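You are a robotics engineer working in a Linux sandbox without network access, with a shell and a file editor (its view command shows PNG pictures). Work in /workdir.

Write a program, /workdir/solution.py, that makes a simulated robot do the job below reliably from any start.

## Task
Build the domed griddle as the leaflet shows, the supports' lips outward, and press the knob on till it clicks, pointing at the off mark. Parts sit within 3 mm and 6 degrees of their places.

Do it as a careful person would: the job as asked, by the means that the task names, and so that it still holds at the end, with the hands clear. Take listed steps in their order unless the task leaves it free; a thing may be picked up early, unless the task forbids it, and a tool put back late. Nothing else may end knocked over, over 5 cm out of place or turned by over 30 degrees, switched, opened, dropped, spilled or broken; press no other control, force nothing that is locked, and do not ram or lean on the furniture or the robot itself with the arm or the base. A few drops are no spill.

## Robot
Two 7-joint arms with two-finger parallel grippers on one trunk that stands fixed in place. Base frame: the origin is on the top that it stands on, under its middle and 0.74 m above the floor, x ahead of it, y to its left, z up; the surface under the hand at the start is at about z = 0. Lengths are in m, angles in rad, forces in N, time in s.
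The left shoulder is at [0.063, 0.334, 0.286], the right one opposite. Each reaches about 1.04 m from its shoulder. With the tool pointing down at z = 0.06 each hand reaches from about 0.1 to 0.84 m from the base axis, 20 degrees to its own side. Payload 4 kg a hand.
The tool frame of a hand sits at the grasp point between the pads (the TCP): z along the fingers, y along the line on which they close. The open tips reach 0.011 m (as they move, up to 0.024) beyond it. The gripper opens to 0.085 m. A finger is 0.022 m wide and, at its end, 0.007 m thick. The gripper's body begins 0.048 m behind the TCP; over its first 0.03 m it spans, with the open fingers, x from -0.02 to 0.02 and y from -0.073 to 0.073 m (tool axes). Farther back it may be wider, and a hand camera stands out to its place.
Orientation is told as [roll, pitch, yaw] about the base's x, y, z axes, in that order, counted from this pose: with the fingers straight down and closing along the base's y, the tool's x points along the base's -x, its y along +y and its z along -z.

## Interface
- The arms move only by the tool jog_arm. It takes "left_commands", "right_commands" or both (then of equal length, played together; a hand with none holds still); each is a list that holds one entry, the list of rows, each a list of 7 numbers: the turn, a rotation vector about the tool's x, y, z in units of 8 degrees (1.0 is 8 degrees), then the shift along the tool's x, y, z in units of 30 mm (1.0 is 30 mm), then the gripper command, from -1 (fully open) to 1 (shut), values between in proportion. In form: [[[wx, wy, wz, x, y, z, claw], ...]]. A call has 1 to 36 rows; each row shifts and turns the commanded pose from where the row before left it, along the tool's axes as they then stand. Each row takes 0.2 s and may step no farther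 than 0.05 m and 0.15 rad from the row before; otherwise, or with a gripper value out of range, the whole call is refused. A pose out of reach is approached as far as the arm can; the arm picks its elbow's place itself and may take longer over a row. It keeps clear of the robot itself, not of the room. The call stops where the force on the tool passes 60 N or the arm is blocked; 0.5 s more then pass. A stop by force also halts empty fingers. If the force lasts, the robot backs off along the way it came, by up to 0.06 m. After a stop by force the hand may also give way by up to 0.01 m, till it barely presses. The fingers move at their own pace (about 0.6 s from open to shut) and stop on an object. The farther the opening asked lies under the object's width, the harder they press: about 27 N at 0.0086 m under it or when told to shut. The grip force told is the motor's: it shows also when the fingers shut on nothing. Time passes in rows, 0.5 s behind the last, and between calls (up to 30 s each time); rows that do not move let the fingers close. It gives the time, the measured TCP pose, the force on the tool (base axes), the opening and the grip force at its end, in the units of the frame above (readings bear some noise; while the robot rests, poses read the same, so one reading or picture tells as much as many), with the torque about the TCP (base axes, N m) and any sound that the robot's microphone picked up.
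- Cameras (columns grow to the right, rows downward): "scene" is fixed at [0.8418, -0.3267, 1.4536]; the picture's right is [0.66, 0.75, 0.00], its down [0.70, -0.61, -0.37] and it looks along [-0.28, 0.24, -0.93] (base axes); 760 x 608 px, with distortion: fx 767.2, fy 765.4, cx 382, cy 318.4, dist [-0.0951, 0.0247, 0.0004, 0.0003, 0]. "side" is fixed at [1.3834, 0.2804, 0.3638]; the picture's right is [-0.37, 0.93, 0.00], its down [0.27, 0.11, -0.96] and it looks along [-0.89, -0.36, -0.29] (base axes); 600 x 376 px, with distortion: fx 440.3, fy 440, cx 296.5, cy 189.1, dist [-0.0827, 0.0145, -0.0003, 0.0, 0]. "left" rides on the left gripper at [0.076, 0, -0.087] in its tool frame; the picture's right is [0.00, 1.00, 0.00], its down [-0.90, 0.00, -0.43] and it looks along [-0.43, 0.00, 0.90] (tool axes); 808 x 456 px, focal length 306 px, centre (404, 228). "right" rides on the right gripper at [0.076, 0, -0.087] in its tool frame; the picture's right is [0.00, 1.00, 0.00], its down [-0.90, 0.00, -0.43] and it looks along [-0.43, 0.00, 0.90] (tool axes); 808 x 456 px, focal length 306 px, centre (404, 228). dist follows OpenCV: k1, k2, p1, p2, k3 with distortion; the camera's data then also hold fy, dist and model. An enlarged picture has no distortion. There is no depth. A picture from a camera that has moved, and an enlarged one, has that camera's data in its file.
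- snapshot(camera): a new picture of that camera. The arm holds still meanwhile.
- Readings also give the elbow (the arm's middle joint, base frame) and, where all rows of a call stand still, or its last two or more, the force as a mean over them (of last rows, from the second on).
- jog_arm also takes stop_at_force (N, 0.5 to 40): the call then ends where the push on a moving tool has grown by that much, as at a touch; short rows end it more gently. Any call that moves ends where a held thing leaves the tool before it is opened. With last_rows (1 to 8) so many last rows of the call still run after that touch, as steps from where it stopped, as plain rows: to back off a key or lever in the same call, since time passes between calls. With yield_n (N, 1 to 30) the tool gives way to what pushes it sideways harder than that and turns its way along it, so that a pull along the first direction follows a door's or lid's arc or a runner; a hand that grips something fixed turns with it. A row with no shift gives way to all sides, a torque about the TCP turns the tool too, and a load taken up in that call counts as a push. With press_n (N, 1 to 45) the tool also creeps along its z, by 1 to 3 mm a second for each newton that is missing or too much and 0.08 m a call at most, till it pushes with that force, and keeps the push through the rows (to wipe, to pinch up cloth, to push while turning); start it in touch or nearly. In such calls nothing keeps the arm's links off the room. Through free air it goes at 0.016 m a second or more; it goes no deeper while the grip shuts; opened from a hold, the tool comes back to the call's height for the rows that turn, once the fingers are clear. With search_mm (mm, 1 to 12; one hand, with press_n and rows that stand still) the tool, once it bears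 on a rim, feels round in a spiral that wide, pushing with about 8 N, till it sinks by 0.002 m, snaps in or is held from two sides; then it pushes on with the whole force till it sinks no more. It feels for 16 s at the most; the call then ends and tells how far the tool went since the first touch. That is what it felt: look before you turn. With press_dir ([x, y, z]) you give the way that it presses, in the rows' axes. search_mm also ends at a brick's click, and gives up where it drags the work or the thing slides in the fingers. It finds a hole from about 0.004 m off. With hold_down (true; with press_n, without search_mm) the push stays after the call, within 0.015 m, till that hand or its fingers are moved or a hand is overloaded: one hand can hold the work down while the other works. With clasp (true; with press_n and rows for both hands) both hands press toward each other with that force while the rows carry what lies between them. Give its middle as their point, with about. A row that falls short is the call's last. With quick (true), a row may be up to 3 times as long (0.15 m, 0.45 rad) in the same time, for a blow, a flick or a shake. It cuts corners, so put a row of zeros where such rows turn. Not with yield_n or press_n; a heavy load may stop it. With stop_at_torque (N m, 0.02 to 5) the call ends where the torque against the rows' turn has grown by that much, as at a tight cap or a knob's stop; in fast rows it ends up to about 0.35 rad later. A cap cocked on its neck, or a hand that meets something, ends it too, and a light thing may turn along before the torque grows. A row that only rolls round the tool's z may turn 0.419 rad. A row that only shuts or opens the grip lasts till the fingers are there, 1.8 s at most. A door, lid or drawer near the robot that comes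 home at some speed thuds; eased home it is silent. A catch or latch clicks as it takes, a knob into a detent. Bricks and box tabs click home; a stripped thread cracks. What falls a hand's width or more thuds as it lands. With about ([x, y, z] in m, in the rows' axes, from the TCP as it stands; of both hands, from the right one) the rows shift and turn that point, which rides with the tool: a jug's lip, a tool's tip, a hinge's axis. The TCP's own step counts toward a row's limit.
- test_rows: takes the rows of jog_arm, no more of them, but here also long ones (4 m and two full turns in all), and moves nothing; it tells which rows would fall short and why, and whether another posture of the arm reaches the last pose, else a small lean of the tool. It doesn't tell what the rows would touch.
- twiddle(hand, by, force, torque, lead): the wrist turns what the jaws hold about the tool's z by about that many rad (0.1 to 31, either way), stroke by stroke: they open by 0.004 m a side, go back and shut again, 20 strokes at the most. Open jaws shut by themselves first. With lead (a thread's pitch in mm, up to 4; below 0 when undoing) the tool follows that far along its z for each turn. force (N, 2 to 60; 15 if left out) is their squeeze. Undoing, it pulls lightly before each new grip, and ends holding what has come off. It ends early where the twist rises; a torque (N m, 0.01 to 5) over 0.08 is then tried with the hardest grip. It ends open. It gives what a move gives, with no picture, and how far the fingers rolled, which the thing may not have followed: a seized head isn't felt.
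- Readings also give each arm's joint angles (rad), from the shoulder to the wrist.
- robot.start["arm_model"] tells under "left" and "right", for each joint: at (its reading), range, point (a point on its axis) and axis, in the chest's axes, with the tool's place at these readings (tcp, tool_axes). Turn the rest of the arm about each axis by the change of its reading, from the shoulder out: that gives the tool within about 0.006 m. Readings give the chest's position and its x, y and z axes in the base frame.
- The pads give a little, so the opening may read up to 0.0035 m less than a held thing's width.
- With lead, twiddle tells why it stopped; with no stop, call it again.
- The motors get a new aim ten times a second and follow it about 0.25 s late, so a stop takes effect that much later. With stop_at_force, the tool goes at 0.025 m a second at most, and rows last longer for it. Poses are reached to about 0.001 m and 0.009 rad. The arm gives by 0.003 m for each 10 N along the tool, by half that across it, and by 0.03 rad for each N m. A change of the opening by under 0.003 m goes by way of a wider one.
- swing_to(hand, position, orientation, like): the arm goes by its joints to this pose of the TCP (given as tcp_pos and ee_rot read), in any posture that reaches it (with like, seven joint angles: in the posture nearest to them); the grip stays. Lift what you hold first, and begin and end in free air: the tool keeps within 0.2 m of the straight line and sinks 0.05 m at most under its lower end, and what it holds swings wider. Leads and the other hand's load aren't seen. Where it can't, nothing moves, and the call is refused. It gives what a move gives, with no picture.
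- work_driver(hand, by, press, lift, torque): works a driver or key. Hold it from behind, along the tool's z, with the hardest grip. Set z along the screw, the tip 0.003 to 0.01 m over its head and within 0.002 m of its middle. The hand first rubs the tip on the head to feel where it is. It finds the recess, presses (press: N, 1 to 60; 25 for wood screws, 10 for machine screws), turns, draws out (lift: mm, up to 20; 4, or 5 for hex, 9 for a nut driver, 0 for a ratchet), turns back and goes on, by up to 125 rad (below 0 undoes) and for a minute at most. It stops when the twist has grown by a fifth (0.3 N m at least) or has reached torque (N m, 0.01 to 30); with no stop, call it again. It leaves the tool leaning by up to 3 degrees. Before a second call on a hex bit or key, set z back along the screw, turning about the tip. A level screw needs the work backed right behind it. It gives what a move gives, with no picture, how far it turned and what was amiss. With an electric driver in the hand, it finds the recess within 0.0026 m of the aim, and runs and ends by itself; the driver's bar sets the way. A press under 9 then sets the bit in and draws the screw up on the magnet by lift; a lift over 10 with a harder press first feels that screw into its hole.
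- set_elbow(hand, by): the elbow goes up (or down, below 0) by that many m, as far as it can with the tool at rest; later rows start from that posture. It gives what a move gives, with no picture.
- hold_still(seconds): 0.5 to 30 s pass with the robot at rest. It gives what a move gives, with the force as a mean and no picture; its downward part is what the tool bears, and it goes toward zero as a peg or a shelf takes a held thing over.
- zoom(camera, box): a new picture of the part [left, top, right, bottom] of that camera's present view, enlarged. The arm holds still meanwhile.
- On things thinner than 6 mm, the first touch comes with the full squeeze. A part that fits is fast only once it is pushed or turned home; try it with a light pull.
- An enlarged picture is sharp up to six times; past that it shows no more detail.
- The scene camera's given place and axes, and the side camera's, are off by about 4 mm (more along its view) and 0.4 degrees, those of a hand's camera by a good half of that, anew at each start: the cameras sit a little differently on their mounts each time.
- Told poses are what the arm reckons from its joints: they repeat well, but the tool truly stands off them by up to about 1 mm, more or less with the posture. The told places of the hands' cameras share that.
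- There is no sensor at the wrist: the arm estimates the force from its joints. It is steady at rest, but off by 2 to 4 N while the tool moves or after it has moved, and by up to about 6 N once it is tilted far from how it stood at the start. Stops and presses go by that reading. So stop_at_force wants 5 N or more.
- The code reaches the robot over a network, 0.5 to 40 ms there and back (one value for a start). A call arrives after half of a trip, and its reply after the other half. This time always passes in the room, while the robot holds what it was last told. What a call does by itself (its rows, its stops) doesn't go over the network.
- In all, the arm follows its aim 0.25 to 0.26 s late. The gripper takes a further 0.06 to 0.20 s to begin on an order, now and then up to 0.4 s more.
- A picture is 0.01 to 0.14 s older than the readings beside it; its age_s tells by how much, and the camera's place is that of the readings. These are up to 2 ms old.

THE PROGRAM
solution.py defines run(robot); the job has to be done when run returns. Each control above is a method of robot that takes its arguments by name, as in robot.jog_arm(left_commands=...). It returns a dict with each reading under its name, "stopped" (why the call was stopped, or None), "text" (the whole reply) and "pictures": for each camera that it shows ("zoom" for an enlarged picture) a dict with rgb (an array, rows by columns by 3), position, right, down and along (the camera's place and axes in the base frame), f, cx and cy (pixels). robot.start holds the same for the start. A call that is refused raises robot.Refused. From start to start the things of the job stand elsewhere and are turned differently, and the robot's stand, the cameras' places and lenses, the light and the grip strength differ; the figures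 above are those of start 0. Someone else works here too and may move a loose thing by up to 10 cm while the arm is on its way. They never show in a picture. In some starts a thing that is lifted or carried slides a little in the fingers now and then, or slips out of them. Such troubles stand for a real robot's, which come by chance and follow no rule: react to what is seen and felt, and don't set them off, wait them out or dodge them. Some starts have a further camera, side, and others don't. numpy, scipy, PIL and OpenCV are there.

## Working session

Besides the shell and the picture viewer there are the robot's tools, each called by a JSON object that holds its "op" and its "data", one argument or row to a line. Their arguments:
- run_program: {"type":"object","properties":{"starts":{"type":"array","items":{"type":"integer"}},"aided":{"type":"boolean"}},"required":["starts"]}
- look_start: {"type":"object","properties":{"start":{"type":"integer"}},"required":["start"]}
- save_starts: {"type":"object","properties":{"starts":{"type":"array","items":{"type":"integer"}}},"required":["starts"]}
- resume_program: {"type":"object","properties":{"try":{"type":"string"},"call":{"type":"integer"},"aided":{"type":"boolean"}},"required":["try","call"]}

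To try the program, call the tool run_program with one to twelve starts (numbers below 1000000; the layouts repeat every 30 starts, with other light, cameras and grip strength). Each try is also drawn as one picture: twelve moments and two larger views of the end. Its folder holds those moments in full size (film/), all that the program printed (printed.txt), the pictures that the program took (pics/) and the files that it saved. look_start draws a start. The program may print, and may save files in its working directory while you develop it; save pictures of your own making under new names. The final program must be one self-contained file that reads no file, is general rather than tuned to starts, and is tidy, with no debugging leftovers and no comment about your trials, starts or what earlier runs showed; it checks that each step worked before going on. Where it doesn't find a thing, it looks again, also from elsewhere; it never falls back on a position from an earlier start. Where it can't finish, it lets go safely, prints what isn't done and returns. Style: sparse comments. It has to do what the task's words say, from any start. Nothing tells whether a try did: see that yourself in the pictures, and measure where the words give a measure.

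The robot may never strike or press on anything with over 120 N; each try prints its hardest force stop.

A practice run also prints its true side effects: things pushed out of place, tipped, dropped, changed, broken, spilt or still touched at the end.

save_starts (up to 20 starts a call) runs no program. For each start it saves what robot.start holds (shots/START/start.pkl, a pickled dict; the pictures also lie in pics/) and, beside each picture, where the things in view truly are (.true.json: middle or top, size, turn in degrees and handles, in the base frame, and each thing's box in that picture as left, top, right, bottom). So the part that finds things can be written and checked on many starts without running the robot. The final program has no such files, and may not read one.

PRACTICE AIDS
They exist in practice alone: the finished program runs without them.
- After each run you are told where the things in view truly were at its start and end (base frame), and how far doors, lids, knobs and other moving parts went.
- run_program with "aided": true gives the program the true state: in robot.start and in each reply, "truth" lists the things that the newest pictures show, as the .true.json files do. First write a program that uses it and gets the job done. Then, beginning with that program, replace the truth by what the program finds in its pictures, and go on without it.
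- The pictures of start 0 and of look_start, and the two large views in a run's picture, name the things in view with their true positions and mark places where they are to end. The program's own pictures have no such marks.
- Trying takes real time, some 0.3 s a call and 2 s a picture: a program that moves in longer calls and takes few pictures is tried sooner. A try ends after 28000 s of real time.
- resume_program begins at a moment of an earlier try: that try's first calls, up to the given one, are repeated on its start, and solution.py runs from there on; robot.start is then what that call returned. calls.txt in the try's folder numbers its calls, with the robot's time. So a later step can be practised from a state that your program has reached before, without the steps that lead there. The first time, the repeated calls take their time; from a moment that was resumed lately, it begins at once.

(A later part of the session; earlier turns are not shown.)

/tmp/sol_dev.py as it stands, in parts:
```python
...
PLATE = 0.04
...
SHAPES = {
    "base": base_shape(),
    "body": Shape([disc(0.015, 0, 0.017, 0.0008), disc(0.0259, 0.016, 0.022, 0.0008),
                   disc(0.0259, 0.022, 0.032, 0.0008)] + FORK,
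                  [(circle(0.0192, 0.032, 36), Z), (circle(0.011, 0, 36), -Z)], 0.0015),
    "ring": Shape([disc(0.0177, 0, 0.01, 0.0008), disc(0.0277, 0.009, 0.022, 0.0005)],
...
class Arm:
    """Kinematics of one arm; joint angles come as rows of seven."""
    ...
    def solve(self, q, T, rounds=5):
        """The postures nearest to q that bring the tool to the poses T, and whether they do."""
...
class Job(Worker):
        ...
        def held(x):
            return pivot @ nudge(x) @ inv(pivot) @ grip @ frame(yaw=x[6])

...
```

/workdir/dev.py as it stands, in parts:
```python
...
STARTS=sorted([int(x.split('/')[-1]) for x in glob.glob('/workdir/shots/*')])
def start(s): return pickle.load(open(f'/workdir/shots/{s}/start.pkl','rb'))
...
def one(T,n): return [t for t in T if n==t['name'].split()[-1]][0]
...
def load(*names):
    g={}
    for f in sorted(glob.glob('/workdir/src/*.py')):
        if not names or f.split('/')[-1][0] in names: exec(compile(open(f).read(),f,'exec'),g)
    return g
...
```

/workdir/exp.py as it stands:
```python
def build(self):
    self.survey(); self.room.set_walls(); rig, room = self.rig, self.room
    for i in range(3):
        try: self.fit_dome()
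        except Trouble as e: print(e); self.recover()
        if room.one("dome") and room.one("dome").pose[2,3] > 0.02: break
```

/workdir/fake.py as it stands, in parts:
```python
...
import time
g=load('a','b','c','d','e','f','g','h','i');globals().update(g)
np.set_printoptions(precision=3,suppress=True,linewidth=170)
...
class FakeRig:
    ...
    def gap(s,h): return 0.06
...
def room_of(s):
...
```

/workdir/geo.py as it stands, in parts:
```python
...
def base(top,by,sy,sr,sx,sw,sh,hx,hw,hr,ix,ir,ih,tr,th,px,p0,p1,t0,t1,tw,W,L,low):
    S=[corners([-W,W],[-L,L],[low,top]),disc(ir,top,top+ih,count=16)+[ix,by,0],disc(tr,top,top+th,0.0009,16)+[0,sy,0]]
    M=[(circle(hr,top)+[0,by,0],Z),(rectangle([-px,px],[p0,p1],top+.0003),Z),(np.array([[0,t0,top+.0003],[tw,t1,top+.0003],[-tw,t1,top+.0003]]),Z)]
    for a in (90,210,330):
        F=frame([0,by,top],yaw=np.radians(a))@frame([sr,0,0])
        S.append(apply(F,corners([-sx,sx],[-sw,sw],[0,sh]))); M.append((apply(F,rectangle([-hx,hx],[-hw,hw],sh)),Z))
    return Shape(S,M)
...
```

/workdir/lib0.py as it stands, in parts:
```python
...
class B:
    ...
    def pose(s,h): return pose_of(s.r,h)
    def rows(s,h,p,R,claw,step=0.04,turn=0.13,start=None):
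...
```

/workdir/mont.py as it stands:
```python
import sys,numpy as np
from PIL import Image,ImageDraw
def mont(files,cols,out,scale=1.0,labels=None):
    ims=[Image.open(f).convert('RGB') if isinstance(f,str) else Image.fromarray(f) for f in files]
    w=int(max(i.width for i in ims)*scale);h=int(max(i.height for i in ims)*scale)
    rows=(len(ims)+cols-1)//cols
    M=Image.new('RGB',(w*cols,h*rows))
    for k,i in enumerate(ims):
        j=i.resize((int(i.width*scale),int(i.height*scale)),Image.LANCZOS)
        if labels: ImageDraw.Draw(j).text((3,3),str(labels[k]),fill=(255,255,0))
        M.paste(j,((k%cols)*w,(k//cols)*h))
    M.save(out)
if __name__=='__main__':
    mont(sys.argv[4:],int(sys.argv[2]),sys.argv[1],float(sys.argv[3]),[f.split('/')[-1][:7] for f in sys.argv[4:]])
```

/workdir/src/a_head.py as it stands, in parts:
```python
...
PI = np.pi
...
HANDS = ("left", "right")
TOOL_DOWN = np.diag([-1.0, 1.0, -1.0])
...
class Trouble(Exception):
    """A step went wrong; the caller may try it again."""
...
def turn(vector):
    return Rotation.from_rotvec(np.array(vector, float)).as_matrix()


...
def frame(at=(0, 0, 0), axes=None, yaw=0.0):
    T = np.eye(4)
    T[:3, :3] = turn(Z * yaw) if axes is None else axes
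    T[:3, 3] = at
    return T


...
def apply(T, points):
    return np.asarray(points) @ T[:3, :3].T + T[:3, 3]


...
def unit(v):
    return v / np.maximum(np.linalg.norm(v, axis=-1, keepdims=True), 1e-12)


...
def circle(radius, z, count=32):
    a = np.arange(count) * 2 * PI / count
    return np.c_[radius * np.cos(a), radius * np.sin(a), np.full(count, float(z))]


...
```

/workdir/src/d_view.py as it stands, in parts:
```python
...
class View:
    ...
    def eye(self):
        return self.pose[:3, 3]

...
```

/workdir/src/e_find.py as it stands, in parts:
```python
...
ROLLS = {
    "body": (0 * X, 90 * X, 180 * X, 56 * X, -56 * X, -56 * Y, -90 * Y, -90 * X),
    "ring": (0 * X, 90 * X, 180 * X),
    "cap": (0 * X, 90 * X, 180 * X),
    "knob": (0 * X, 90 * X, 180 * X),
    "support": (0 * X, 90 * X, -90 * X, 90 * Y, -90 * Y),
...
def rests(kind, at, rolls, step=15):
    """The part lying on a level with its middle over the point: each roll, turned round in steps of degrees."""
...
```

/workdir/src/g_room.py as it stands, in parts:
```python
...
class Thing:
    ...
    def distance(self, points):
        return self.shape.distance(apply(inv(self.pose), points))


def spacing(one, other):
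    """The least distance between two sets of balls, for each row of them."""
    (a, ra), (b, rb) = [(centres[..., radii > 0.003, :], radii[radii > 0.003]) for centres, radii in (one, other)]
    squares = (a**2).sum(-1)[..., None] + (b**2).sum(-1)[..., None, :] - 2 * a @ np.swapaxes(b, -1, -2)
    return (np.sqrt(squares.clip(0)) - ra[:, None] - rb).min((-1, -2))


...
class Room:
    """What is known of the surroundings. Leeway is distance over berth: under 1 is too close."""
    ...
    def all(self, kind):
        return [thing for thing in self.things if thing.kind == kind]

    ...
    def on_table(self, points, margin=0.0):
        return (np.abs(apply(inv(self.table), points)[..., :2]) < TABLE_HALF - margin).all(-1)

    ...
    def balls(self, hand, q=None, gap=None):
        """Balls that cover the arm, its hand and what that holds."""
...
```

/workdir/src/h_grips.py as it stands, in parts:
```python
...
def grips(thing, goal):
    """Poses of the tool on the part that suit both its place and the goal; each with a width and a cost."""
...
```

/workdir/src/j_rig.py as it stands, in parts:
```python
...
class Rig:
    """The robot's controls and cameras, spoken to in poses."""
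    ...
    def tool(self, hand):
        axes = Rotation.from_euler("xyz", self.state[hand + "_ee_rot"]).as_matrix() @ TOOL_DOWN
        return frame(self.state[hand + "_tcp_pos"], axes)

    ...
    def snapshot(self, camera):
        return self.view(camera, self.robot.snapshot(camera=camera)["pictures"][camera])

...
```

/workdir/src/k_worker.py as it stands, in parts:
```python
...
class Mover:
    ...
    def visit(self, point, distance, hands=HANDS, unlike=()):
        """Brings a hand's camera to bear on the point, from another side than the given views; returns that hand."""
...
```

View /workdir/runs/017_start12/film.png

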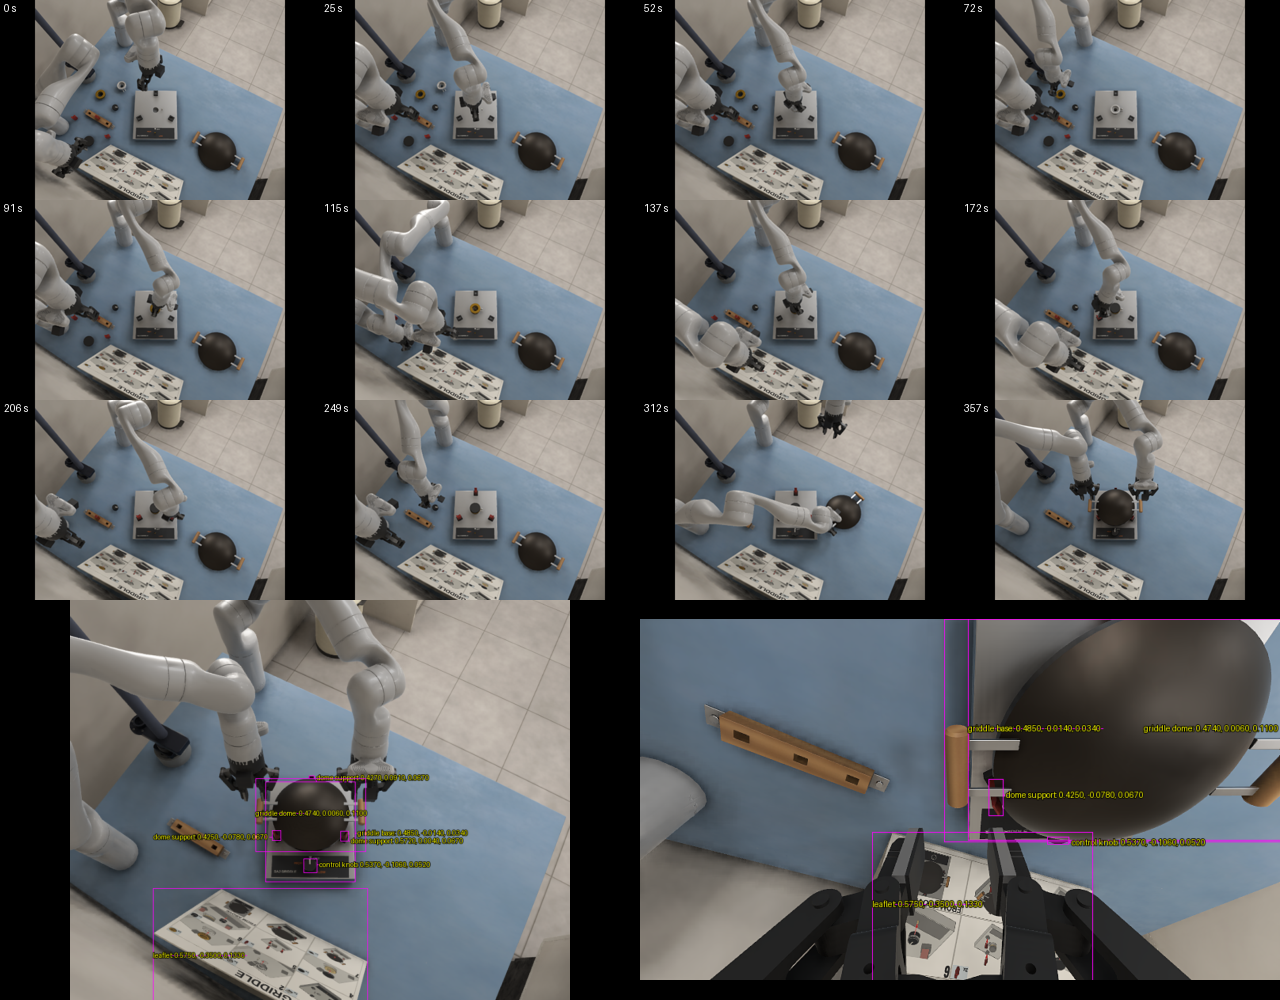

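```bash
cd /workdir && sed -n 76,135p runs/017_start1/log.txt | grep -v "plan_move body NONE" | cut -c1-170
```

```text
[ 43  125.5]   . swing 0 r[-225.8  115.9  150.3] F[ 1.5 -1.4 -1.4] g0.052 dq0.04  
[ 44  130.4]   . jog_a 3 r[-245.1  106.    69.1] F[ 0.  -1.2 -0.5] g0.052   
[ 45  131.7]   . jog_a 14 stop_=6 r[-245.4  106.3   41.1] F[ 0.9 -1.6  0.9] g0.052  STOP in row 13 (right hand): touch 
[ 46  134.7]   . jog_a 1 r[-245.   106.3   41.2] F[ 0.7 -2.1  0.6] g0.0619   
[ 47  136.1]   . jog_a 8 r[-226.9  114.9  139.6] F[ 1.2 -0.8 -1.6] g0.0619   
[ 47  138.2] > fit_part body
[ 47  138.2] > study body
[ 47  138.2] route right 2 0.1s
[ 48  138.2]   . swing 0 r[217.  -42.8 231. ] F[-0.4 -0.3 -0.9] g0.0619 dq0.03  
[ 49  141.6]   . swing 0 r[ 319.  -180.6  300.9] F[ 0.1 -0.4 -1.3] g0.0619 dq0.06  
[ 49  143.2] route left 2 1.8s
[ 50  143.2]   . swing 0 l[ 84.2 148.4 240.4] F[-2.2  0.1 -1.3] g0.0851 dq0.07  
[ 51  149.5]   . swing 0 l[-251.9   91.   147.8] F[ 0.2 -1.  -1. ] g0.0851 dq0.08  
[ 53  151.6] examine body True col0.51 edg0.68 [-237.6   71.6   12.1] yaw-148.4 up[-0.35  0.75  0.56] ERR[-0.7 -0.6  0.6] dyaw-0.4 tilt55 2.3s
[ 53  151.6] plan_move body right c3.0 w0.0518 lean16 q[ 2.4   0.94  0.43  1.09 -0.32  1.46 -2.71] 0.2s
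[ 53  151.6] > take
[ 54  151.6]   . jog_a 1 r[ 319.4 -180.4  300.1] F[-0.1 -0.5 -1.2] g0.0652   
[ 54  155.5] route left None 5.2s
[ 54  155.5] route left 2 5.6s
[ 55  155.5]   . swing 0 l[ 15.7 169.6 598.8] F[-2.3  0.9 -0.5] g0.0851 dq0.08  
[ 56  170.1]   . swing 0 l[314.1 179.9 463.5] F[-1.9 -0.6 -0.2] g0.0851 dq0.01  
[ 57  175.2]   . swing 0 l[269.8 693.7 329.4] F[-0.3  0.   0.4] g0.0851 dq0.04  
[ 57  180.3] route right None 4.6s
[ 57  180.3] ! take the right arm has no free way
[ 57  180.3] ! fit_part the right arm has no free way
[ 57  180.3] > fit_part body
[ 57  180.3] plan_move body right c3.0 w0.0518 lean16 q[ 2.4   0.94  0.43  1.09 -0.32  1.46 -2.71] 0.2s
[ 57  180.3] > study body
[ 57  180.3] route right None 4.4s
[ 58  180.3]   . swing 0 l[270.  693.7 329.7] F[-0.1 -0.2  0.8] g0.0851 dq0.04  
[ 58  190.4] route right None 4.9s
[ 59  190.4]   . swing 0 l[270.  693.7 329.7] F[-0.1 -0.3  0.5] g0.0851 dq0.04  
[ 60  196.1]   . swing 0 r[158.5  65.9 205.1] F[ 0.6 -0.8  0.4] g0.0652 dq0.01  
[ 61  198.3]   . swing 0 r[-226.7   99.3  134.1] F[ 0.7 -0.6 -1.2] g0.0652 dq0.01  
[ 63  201.1] examine body True col0.35 edg0.86 [-237.1   72.3   12.2] yaw-140.3 up[-0.21  0.79  0.57] ERR[-0.1 -1.3  1.9] dyaw7.7 tilt55 2.7s
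[ 63  201.1] plan_move body right c3.2 w0.0518 lean19 q[ 2.5   1.06  0.87  1.05 -0.71  1.65 -2.3 ] 0.1s
[ 63  201.1] > take
[ 64  201.1]   . jog_a 1 r[-226.7   99.3  134.1] F[ 0.2 -0.8 -1. ] g0.0652   
[ 64  204.8] route right None 3.8s
[ 64  204.8] ! take the right arm has no free way
[ 64  204.8] ! fit_part the right arm has no free way
[ 64  204.8] > fit_part body
[ 64  204.8] plan_move body left c3.1 w0.0518 lean39 q[-2.64  0.89  1.02  1.91 -0.09  0.83 -2.43] 0.2s
[ 64  204.8] > study body
[ 64  204.8] route right None 4.1s
[ 64  204.8] route right None 3.9s
[ 64  204.8] route right 2 0.1s
[ 65  204.8]   . swing 0 r[-78.1  90.2 118.2] F[0.2 0.3 0.5] g0.0652 dq0.02  
[ 66  220.4]   . swing 0 r[ 423.5 -120.4  330.5] F[-1.2  0.5 -2.1] g0.0652 dq0.05  
[ 66  229.8] route left None 6.3s
[ 66  229.8] route right None 4.5s
[ 67  229.8]   . swing 0 r[ 423.8 -120.4  330.1] F[-0.7  0.2 -1.6] g0.0652 dq0.03  
[ 67  241.7] route left 2 5.1s
[ 68  241.7]   . swing 0 l[428.5 330.4 386.3] F[-1.5 -0.1  0.1] g0.0851 dq0.02  
[ 69  249.8]   . swing 0 l[208.3  56.2 428.9] F[-0.8 -0.6  1.3] g0.0851 dq0.08  
[ 70  252.7]   . swing 0 l[-91.9 124.8 454.6] F[ 0.1 -1.1 -0.2] g0.0851 dq0.07  
[ 71  255.5]   . swing 0 l[-139.7  386.3  462.5] F[-0.5 -1.   1. ] g0.0851 dq0.09  
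[ 72  258.5]   . swing 0 l[-251.9   78.1  139.3] F[-1.5 -0.7  0.3] g0.0851 dq0.05  
[ 74  261.8] examine body True col0.42 edg0.76 [-237.1   72.    12.1] yaw-149.1 up[-0.41  0.71  0.57] ERR[-0.5 -0.6  0.3] dyaw-1.1 tilt55 2.2s
```

```bash
cd /workdir && grep -B14 -m1 "no free way" runs/017_start9/log.txt | cut -c1-200; echo; grep -B14 -A6 -m1 "REFUSED" runs/017_start5/log.txt | cut -c1-200; grep -h -A3 "isn't" runs/017_start26/log.txt | cut -c1-150 | head; grep -B3 "dome isn't" runs/017_start26/log.txt | cut -c1-150
```

```text
[  1    0.0]   . swing 0 l[395.6  43.3 207. ] F[0.4 0.6 0.9] g0.0851 dq0.01  
[  3    5.2]   . swing 0 l[466.5 -13.8 206.8] F[-1.   0.3 -0.2] g0.0851 dq0.02  
[  5   11.2]   . swing 0 l[488.4  77.  207.5] F[-0.2 -1.4  0.1] g0.0851 dq0.02  
[  6   16.6] calibrate left [ 0.8 -0.9  1.9] [-0.1032  0.0676  0.0618] share0.85 [449.3  38.2   0. ] yaw165.3 up[0. 0. 1.]  ERR[0.3 0.2 2.5] dyaw0.3 tilt0
[  6   16.6] > study body
[  7   16.6]   . swing 0 r[ 480.1 -329.9  330. ] F[-1.4  0.2 -0.1] g0.0851 dq0.01  
[  8   21.6]   . swing 0 l[ 194.6 -290.6  130.3] F[2.4 0.3 0.3] g0.0851 dq0.04  
[ 10   26.1] examine support True col0.93 edg0.73 [ 120.  -266.9    0. ] yaw-150.0 up[0. 0. 1.] ERR[ 0.   0.1 -0.1] dyaw-0.0 tilt0 0.8s
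[ 10   26.1] examine body True col0.42 edg0.88 [ 193.9 -329.     0.3] yaw-86.0 up[ 0.01 -0.    1.  ] ERR[-0.6  0.2  0.4] dyaw0.0 tilt0 2.9s
[ 10   26.1] plan_move body left c2.2 w0.0518 lean0 q[ 1.24  1.08 -0.4   0.75  0.35  1.36 -2.37] 0.4s
[ 10   26.1] > take
[ 11   26.1]   . jog_a 1 l[ 194.8 -290.7  131.3] F[ 1.9 -0.1 -0.2] g0.0653   
[ 12   31.5]   . swing 0 r[ 349.6 -251.8  300.5] F[-0.3  0.5 -0.4] g0.0851 dq0.07  
[ 12   33.5] route left None 1.7s
[ 12   33.5] ! take the left arm has no free way

[104  192.1] settle [-0.2  0.4  0.1] [ 0.44 -0.17  0.04] 0.0s
[105  192.1]   . jog_a 12 stop_=7 l[ 439.2 -179.3   88.2] F[0.7 0.2 0.7] g0.0219  STOP in row 12 (left hand): touch 
[105  195.1] lower True [ 0.4 -0.2  0.6] 0.0s
[106  195.1]   . jog_a 1 l[ 438.1 -179.1   88.3] F[0.7 0.  0.4] g0.0324   
[107  196.6]   . jog_a 5 l[ 437.4 -178.3  139.3] F[ 0.9  0.1 -1.3] g0.0324   
[108  198.1] sits support True off [-0.   0.6  0. ] yaw0.0 up[-0. -0.  1.] col0.85 edg0.78 ERR[ 1.1 -0.  -0.4] dyaw0.1 tilt0 0.1s
[108  198.1] > fit_part support
[108  198.1] plan_move support left c1.5 w0.0132 lean0 q[ 1.25  0.94 -0.    0.99 -0.    1.21 -1.74] 0.3s
[108  198.1] > study support
[108  198.1] route right None 3.5s
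[108  198.1] route right None 3.3s
[108  198.1] route right 2 0.3s
[109  198.1]   . swing 0 r[ 205.4 -186.7  453.9] F[-0.4  0.2  0. ] g0.0624 dq0.04  
[110  209.1]   . swing 0 r[ 59.4 -29.8 449.8] F[-0.3 -0.6 -0.5] g0.0624 dq0.15  
[111  211.4] REFUSED swing_to it found no way there; nothing moved
[111  211.4] ! study swing_to was refused: it found no way there; nothing moved
[111  211.4] ! fit_part swing_to was refused: it found no way there; nothing moved
[111  211.4] > fit_part support
[111  211.4] plan_move support left c1.5 w0.0132 lean0 q[ 1.25  0.94 -0.    0.99 -0.    1.21 -1.74] 0.3s
[111  211.4] > study support
[111  211.4] route right 2 0.3s
[161  275.9] ! take the knob isn't gripped
[161  275.9] ! fit_part the knob isn't gripped
[162  275.9]   . jog_a 1 l[248.2 -55.9  28.1] F[ 0.8 -0.4  0.3] g0.012   
[163  276.8]   . jog_a 8 l[248.1 -56.1 139.8] F[ 0.9 -1.6  0.1] g0.012   
[163  278.9] > fit_part knob
--
[168  287.3] ! study the knob isn't where it was
[168  287.3] ! fit_part the knob isn't where it was
[168  287.3] > fit_part knob
[169  287.3]   . swing 0 l[234.9 -77.8 195.3] F[-0.7 -0.4  1. ] g0.012 dq0.02  
[191  337.3] > fit_dome
[192  337.3]   . swing 0 l[309.4 472.7 222.2] F[ 0.7 -1.   0.3] g0.042 dq0.05  
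[193  341.3] dome fit [284.5 467.8   0. ] yaw103.0 up[ 0. -0.  1.]  ERR[-4.5 -1.2 -0.7] dyaw2.0 tilt0 share0.32
[193  341.3] ! fit_dome the dome isn't where it was
```

```bash
cd /workdir && grep -B22 -A12 "! fit_part the body slipped" runs/017_start1/log.txt | tail -36 | grep -v "plan_move body NONE" | cut -c1-170; python3 mont.py v/a.png 3 0.6 runs/017_start26/f193*dome.jpg runs/017_start26/f19[5-9]*dome.jpg runs/017_start1/f033*body.jpg
```

```text
--
[ 88  304.4] > fit_part body
[ 88  304.4] plan_move body right c2.1 w0.0518 lean0 q[ 1.52  0.97 -0.95  1.34  0.8   1.23  2.45] 0.7s
[ 88  304.4] > study body
[ 88  304.4] route left None 5.6s
[ 88  304.4] route left 2 4.7s
[ 89  304.4]   . swing 0 l[  3.7 277.1 487.4] F[-1.7  2.2 -0.5] g0.0619 dq0.09  
[ 90  321.4]   . swing 0 l[191.4 123.3 456.8] F[-1.7  1.1 -0.1] g0.0619 dq0.04  
[ 91  324.0]   . swing 0 l[479.6 330.3 329.6] F[-1.4  0.   0.4] g0.0619 dq0.01  
[ 91  326.5] route right 2 0.9s
[ 92  326.5]   . swing 0 r[  6.2 117.7 394.2] F[ 1.  -1.2 -0.7] g0.0652 dq0.01  
[ 93  330.4]   . swing 0 r[-127.6  211.6  130.1] F[-0.4 -0.5  0.6] g0.0652 dq0.06  
[ 95  332.5] examine body True col0.64 edg0.72 [-156.2  181.2    0.1] yaw91.3 up[-0. -0.  1.] ERR[-1.4 -0.9  0.1] dyaw0.3 tilt0 2.5s
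[ 95  332.5] plan_move body right c2.1 w0.0518 lean0 q[ 1.51  0.97 -0.95  1.35  0.8   1.22  2.47] 0.4s
[ 95  332.5] > take
[ 96  332.5]   . jog_a 1 r[-127.3  211.7  130.6] F[-0.7 -0.3 -0.1] g0.0652   
[ 97  336.4]   . swing 0 r[-155.7  181.6  115.1] F[ 1.4 -1.4 -1.5] g0.0652 dq0.00  
[ 98  340.0] examine body True col0.39 edg0.92 [-155.7  181.4    0.2] yaw91.3 up[0. 0. 1.] ERR[-0.8 -0.7  0.2] dyaw0.3 tilt0 2.6s
[ 99  340.0]   . jog_a 1 r[-155.8  181.4  114.9] F[ 0.9 -0.9 -1.4] g0.0652   
[100  343.5]   . jog_a 16 stop_=7 r[-156.1  181.3   39.6] F[-0.2  0.   0.9] g0.0652   
[101  347.2]   . jog_a 1 r[-156.1  181.4   39.7] F[0.2 0.  0.9] g0.0511   
[102  348.6]   . jog_a 6 r[-156.5  180.9  114.6] F[ 0.5  1.  -0.8] g0.0  STOP in row 6 (right hand): the held thing left the tool 
[102  350.9] ! take the body slipped out of the fingers
[102  350.9] ! fit_part the body slipped out of the fingers
[102  350.9] > fit_part body
[103  350.9]   . swing 0 r[-140.   209.6  194.5] F[ 0.9 -0.4 -0.4] g0.0 dq0.03  
[104  353.8] > comb body
[104  353.8] examine body True col0.49 edg0.53 [-253.2  187.    32. ] yaw85.3 up[-0.  0. -1.] ERR[-0.6  0.9 -0. ] dyaw-0.7 tilt180 2.8s
[104  353.8] examine body False col0.00 edg0.00 [-108.1  249.4    0. ] yaw60.0 up[0. 0. 1.] ERR[147.4  62.4   0. ] dyaw-26.0 tilt180 1.7s
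[104  353.8] examine body False col0.20 edg0.15 [-25.5  34.2  -0. ] yaw-119.6 up[0. 0. 1.] ERR[ 223.1 -164.8    0. ] dyaw154.4 tilt180 2.5s
[104  353.8] examine body False col0.00 edg0.00 [192.9 172.    0. ] yaw0.0 up[0. 0. 1.] ERR[451.8 -21.    0. ] dyaw-86.0 tilt180 1.4s
[104  353.8] examine body False col0.24 edg0.14 [220.7 139.2  40. ] yaw63.3 up[ 0. -0.  1.] ERR[475.8 -47.7  40. ] dyaw-22.7 tilt180 3.0s
[105  353.8] > study body
[105  353.8] route right None 3.2s
[105  353.8] route right None 3.4s
```

View /workdir/v/a.png

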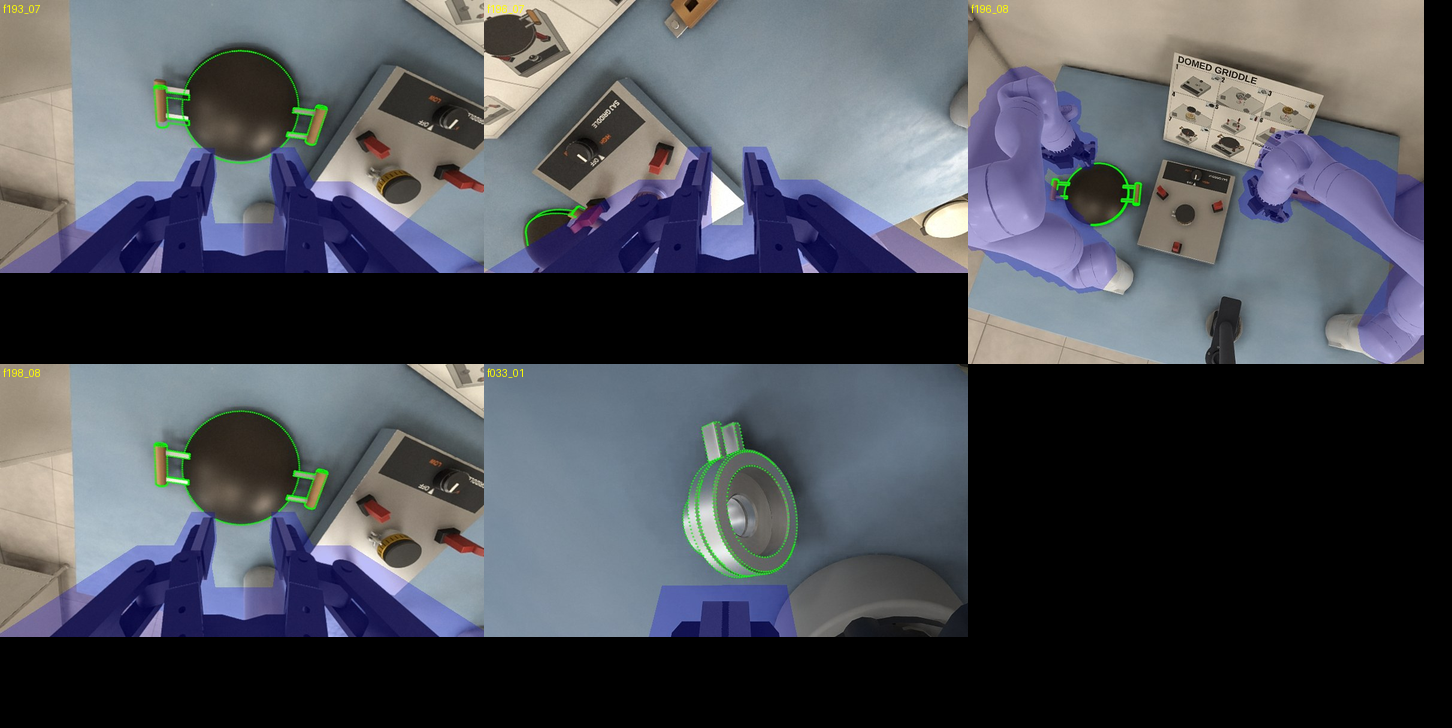

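```bash
cd /workdir && cat > harness.py <<'E'
"""Kinematic stand-in: perfect perception, checks planning only.  usage: harness.py drop_probability seed [starts]"""
from dev import *
import time, os, traceback
from multiprocessing import Pool
G=load(); globals().update(G)
np.set_printoptions(precision=2,suppress=True,linewidth=170)
def layout(s):
    f=f'/tmp/lay{s}.pkl'
    if not os.path.exists(f):
        import fake
        r=fake.room_of(s); pickle.dump((r.table,[(t.kind,t.pose) for t in r.things[3:]]),open(f,'wb'))
    return pickle.load(open(f,'rb'))
class Bot:
    class Refused(Exception): pass
    def __init__(s,n):
        s.start=start(n); d=s.start; s.q={h:np.array(d[h+'_joint angles']) for h in HANDS}; s.gap=dict.fromkeys(HANDS,0.085); s.width={}; s.time=0; s.notes=[]; s.swings=0; s.top=0
        s.arms={h:Arm(d['arm_model'][h],d['chest position']) for h in HANDS}; s.start=s.read(dict(d))
    def read(s,r):
        for h in HANDS:
            T=s.arms[h].tool(s.q[h]); r.update({h+'_joint angles':s.q[h],h+'_tcp_pos':T[:3,3],h+'_ee_rot':Rotation.from_matrix(T[:3,:3]@TOOL_DOWN).as_euler('xyz'),h+'_finger_gap':s.gap[h]})
        r.update(stopped=None,heard='snap',text=''); return r
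    def swing_to(s,hand,like,**k):
        s.time+=np.abs(s.q[hand]-like).max()/0.35+0.75; s.q[hand]=np.array(like); s.swings+=1
        if s.job.rig.held[hand]: s.top=max(s.top,k['position'][2])
        return s.read({})
    def test_rows(s,**k): return dict(text='')
    def jog_arm(s,**k):
        for h in HANDS:
            if h+'_commands' in k:
                T=s.arms[h].tool(s.q[h]); rows=np.array(k[h+'_commands'][0])
                if k.get('stop_at_force') and s.job.rig.held[h] and len(rows)>4: rows=rows[:-3]
                for r in rows:
                    assert np.linalg.norm(r[3:6])*0.03<=0.05 and np.radians(8*np.linalg.norm(r[:3]))<=0.15
                    T=T@frame(r[3:6]*0.03,turn(np.radians(8*r[:3]))); q,ok=s.arms[h].solve(s.q[h][None],T[None],4); s.q[h]=q[0]
                    if not ok[0]: s.notes.append('short')
                s.gap[h]=s.width[h] if rows[-1,6]==1 else (1-rows[-1,6])*0.0425; s.time+=0.2*len(rows)+0.7
        r=s.read({}); s.job.rig.state=r
        if spacing(s.job.room.balls('left'),s.job.room.balls('right'))[0]<0.015: s.notes.append('arms')
        return r
def dropped(room,kind,near,rng):
    for _ in range(200):
        at=near*[1,1,0]+np.r_[rng.normal(0,0.06,2),0]; base=room.one('base')
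        if base.distance(at+0.02*Z)<-0.005: at[2]=PLATE
        rolls=ROLLS[kind]; T=list(rests(kind,at,[rolls[rng.integers(len(rolls))]],7)); T=T[rng.integers(len(T))]
        if kind!='support': T=T@frame(yaw=rng.uniform(0,2*PI))
        P=apply(T,SHAPES[kind].points)
        if P[:,2].min()>at[2]-0.001 and room.on_table(at,0.03) and all(t.distance(P).min()>(-0.0005 if t is base and at[2] else 0.002) for t in room.things): return T
class Fake(Job):
    def survey(s):
        s.room.table,things=layout(s.n); s.room.things+=[Thing(*t) for t in things]
    def spot(s,v): pass
    def calibrate(s,hand):
        if hand in s.rig.fixes: return
        V=[]
        for o in circle(0.04,PLATE,3): s.visit(apply(s.room.one('base').pose,o),0.27,[hand],V); V.append(s.rig.snapshot(hand))
        s.rig.fixes[hand]=np.eye(4)
    def measure_base(s,*a): pass
    def measure_dome(s,*a,**k): pass
    def examine(s,*a,**k): return True
    def in_hand(s,*a): return 0,0
    def sits(s,*a): return True
    def take_dome(s,plan): s.bot.width.update({h:g.width for h,g in plan.grips.items()}); return super().take_dome(plan)
    def take(s,plan,*a):
        s.bot.width[plan.hand]=plan.width; r=super().take(plan,*a); s.story.append(plan.thing.kind[0]+plan.hand[0].upper())
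        if s.rng.random()<s.p and s.drops<2:
            s.drops+=1; th=plan.thing; w=s.rng.random()**2; T=dropped(s.room,th.kind,th.middle*(1-w)+w*s.room.one('base').middle,s.rng)
            if T is not None:
                s.story.append(f'DROP{T[:3,3]}up{T[2,:3]}'); s.room.things.append(Thing(th.kind,T)); s.rig.held[plan.hand]=None; s.bot.width[plan.hand]=0; s.bot.gap[plan.hand]=0
                raise Trouble('drop')
        return r
    def set_down(s,hand,*a):
        th=s.rig.held[hand].thing; super().set_down(hand,*a); tilt=np.degrees(np.arccos(th.pose[2,2]*.99999)); s.story.append(f'down{tilt:.0f}')
        if 20<tilt<85:
            up=th.pose[2,:3]; to={'body':56,'knob':90}.get(th.kind,0); ax=unit(np.cross(Z,th.pose[:3,2])); R=turn(ax*np.radians(to-tilt))@th.pose[:3,:3]
            th.pose=frame([*th.pose[:2,3],0],R)
        th.pose[2,3]-=apply(th.pose,th.shape.vertices)[:,2].min()
Rig.snapshot=Rig.zoom=lambda s,h,*a,**k: SimpleNamespace(tool=s.tool(h) if h in HANDS else None)
G['fit_pose']=lambda sh,T,*a,**k:(T,1)
_route=Room.route
def route(s,hand,goal):
    t0=time.process_time(); r=_route(s,hand,goal); s.stats.append((r is not None,time.process_time()-t0))
    if r is None and os.environ.get('DUMP'): pickle.dump(dict(n=s.n,hand=hand,goal=goal,q=dict(s.rig.robot.q),gap=dict(s.rig.robot.gap),things=[(t.kind,t.pose) for t in s.things[3:]],held={h:l and (l.thing.kind,l.grip) for h,l in s.rig.held.items()}),open(f'/tmp/fail_{s.n}_{len(s.stats)}.pkl','wb'))
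    return r
Room.route=route
def make(n):
    bot=Bot(n); j=Fake(bot); bot.job=j; j.bot=bot; j.n=j.room.n=n; j.room.stats=[]; j.story=[]; j.drops=0; return j
def job(a):
    n,p,seed=a; j=make(n); bot=j.bot; j.p=p; j.rng=np.random.default_rng(seed*100+n); out=[]; G['print']=lambda *a:out.append(' '.join(map(str,a))); t0=time.process_time()
    try: j.build()
    except Exception: out.append(traceback.format_exc()[-500:])
    st=np.array(j.room.stats); out=[o for o in out if not o.endswith(': drop')]; ok=out[-1].startswith('The'); out=[f"{o}x{out.count(o)}" for o in dict.fromkeys(out[:-1] if ok else out)]
    return ok,not out and not bot.notes,f"{n:2d} {'ok' if ok else 'FAIL'} cpu{time.process_time()-t0:.0f} t{bot.time:.0f} sw{bot.swings} top{bot.top:.2f} noroute{(st[:,0]==0).sum()} {' '.join(j.story)} {set(bot.notes) or ''} {'; '.join(out)}"
if __name__=='__main__':
    cv2.setNumThreads(1); S=[int(a) for a in sys.argv[3:]] or STARTS
    with Pool(2) as P: R=P.map(job,[(n,float(sys.argv[1]),int(sys.argv[2])) for n in S],1)
    for ok,clean,line in R:
        if not clean or os.environ.get('ALL'): print(line)
    print('ok',sum(r[0] for r in R),'clean',sum(r[1] for r in R),'of',len(R))
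E
sed -i "s/'g','h','i')/'g','h','i')/" fake.py
export OMP_NUM_THREADS=1 OPENBLAS_NUM_THREADS=1; rm -f /tmp/fail_*; time DUMP=1 ALL=1 timeout 570 python3 harness.py 0 0
```

```text
 0 ok cpu23 t347 sw54 top0.25 noroute6 bL rL cR sL sL kL down0 sR kL {'arms'} 
 1 ok cpu27 t312 sw48 top0.18 noroute1 bR rR cL sL sR sL kL {'arms'} 
 2 ok cpu26 t305 sw41 top0.20 noroute2 bL rL cR sR sR sL kR {'arms'} 
 3 ok cpu17 t327 sw49 top0.20 noroute0 bL rL cR sR sL sL down0 sR kR {'arms'} 
 4 ok cpu12 t297 sw39 top0.32 noroute0 bR rR cR sR sR sR kL {'arms'} 
 5 ok cpu85 t375 sw51 top0.75 noroute42 bR rL cL sL down0 sL sL sL kL {'short', 'arms'} support: the left arm has no free wayx7
 6 ok cpu22 t300 sw42 top0.25 noroute0 bL rL cL sL sL sR kR {'arms'} 
 7 ok cpu19 t365 sw53 top0.19 noroute0 bL rL cR sL sL sL down90 sL kL {'arms'} 
 8 ok cpu13 t284 sw40 top0.25 noroute0 bR rR cR sL sL sL kL {'arms'} 
 9 ok cpu26 t300 sw46 top0.25 noroute13 bL rL cL sL sL sL kL {'arms'} 
10 ok cpu13 t298 sw46 top0.15 noroute0 bR rL cL sL sL sL kL {'arms'} 
12 ok cpu17 t330 sw52 top0.23 noroute0 bL rL cL sL sL sL kL {'arms'} 
14 ok cpu22 t330 sw47 top0.18 noroute1 bL rR cL sL sL sL kL {'arms'} 
15 ok cpu57 t331 sw48 top0.21 noroute6 bR rR cR sL sL sR kR {'arms'} support: a place can't be looked atx1
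16 ok cpu16 t304 sw41 top0.21 noroute1 bL rL cL sL sL sR kR {'arms'} 
17 ok cpu14 t349 sw45 top0.20 noroute0 bR rR cL sL sL sL kL {'arms'} 
18 ok cpu64 t307 sw46 top0.18 noroute12 bR rL cL sL sL sL kR {'arms'} knob: a place can't be looked atx1
19 ok cpu25 t307 sw42 top0.27 noroute1 bR rL cL sL sR sR kR {'arms'} 
20 ok cpu41 t305 sw49 top0.19 noroute6 bR rL cL sL sL sR kL {'arms'} 
21 ok cpu38 t398 sw66 top0.19 noroute5 bL rL cL sL down0 sL sL down0 sR sR kL {'arms'} support: the left arm has no free wayx3
22 ok cpu16 t311 sw41 top0.31 noroute0 bL rL cL sR sR sL kR {'arms'} 
23 ok cpu42 t330 sw56 top0.20 noroute4 bR rL cL sL sL sL kR {'arms'} knob: a place can't be looked atx1
24 ok cpu48 t319 sw53 top0.17 noroute6 bR rL cL sL sL sL kR {'arms'} 
25 ok cpu15 t342 sw44 top0.22 noroute0 bL rL cL sL sL sL kL {'arms'} 
26 ok cpu13 t303 sw43 top0.31 noroute0 bL rR cR sR sR sR kL {'arms'} 
27 ok cpu47 t341 sw46 top0.24 noroute5 bR rL cL sL sL sL kR {'arms'} knob: a place can't be looked atx1
28 FAIL cpu16 t184 sw41 top0.16 noroute0 bR rL cR sR sR  support: no grip suits the supportx13; Not done: support, knob, domex1
29 ok cpu18 t326 sw49 top0.22 noroute0 bR rR cL sL sL sL kL {'arms'} 
41 ok cpu12 t319 sw47 top0.21 noroute0 bR rR cL sL sL sL kL {'arms'} 
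43 ok cpu29 t324 sw47 top0.21 noroute12 bR rR cL sL sL sR kL {'arms'} 
ok 29 clean 0 of 30
real	7m16.559s
user	13m46.582s
sys	0m6.149s
```

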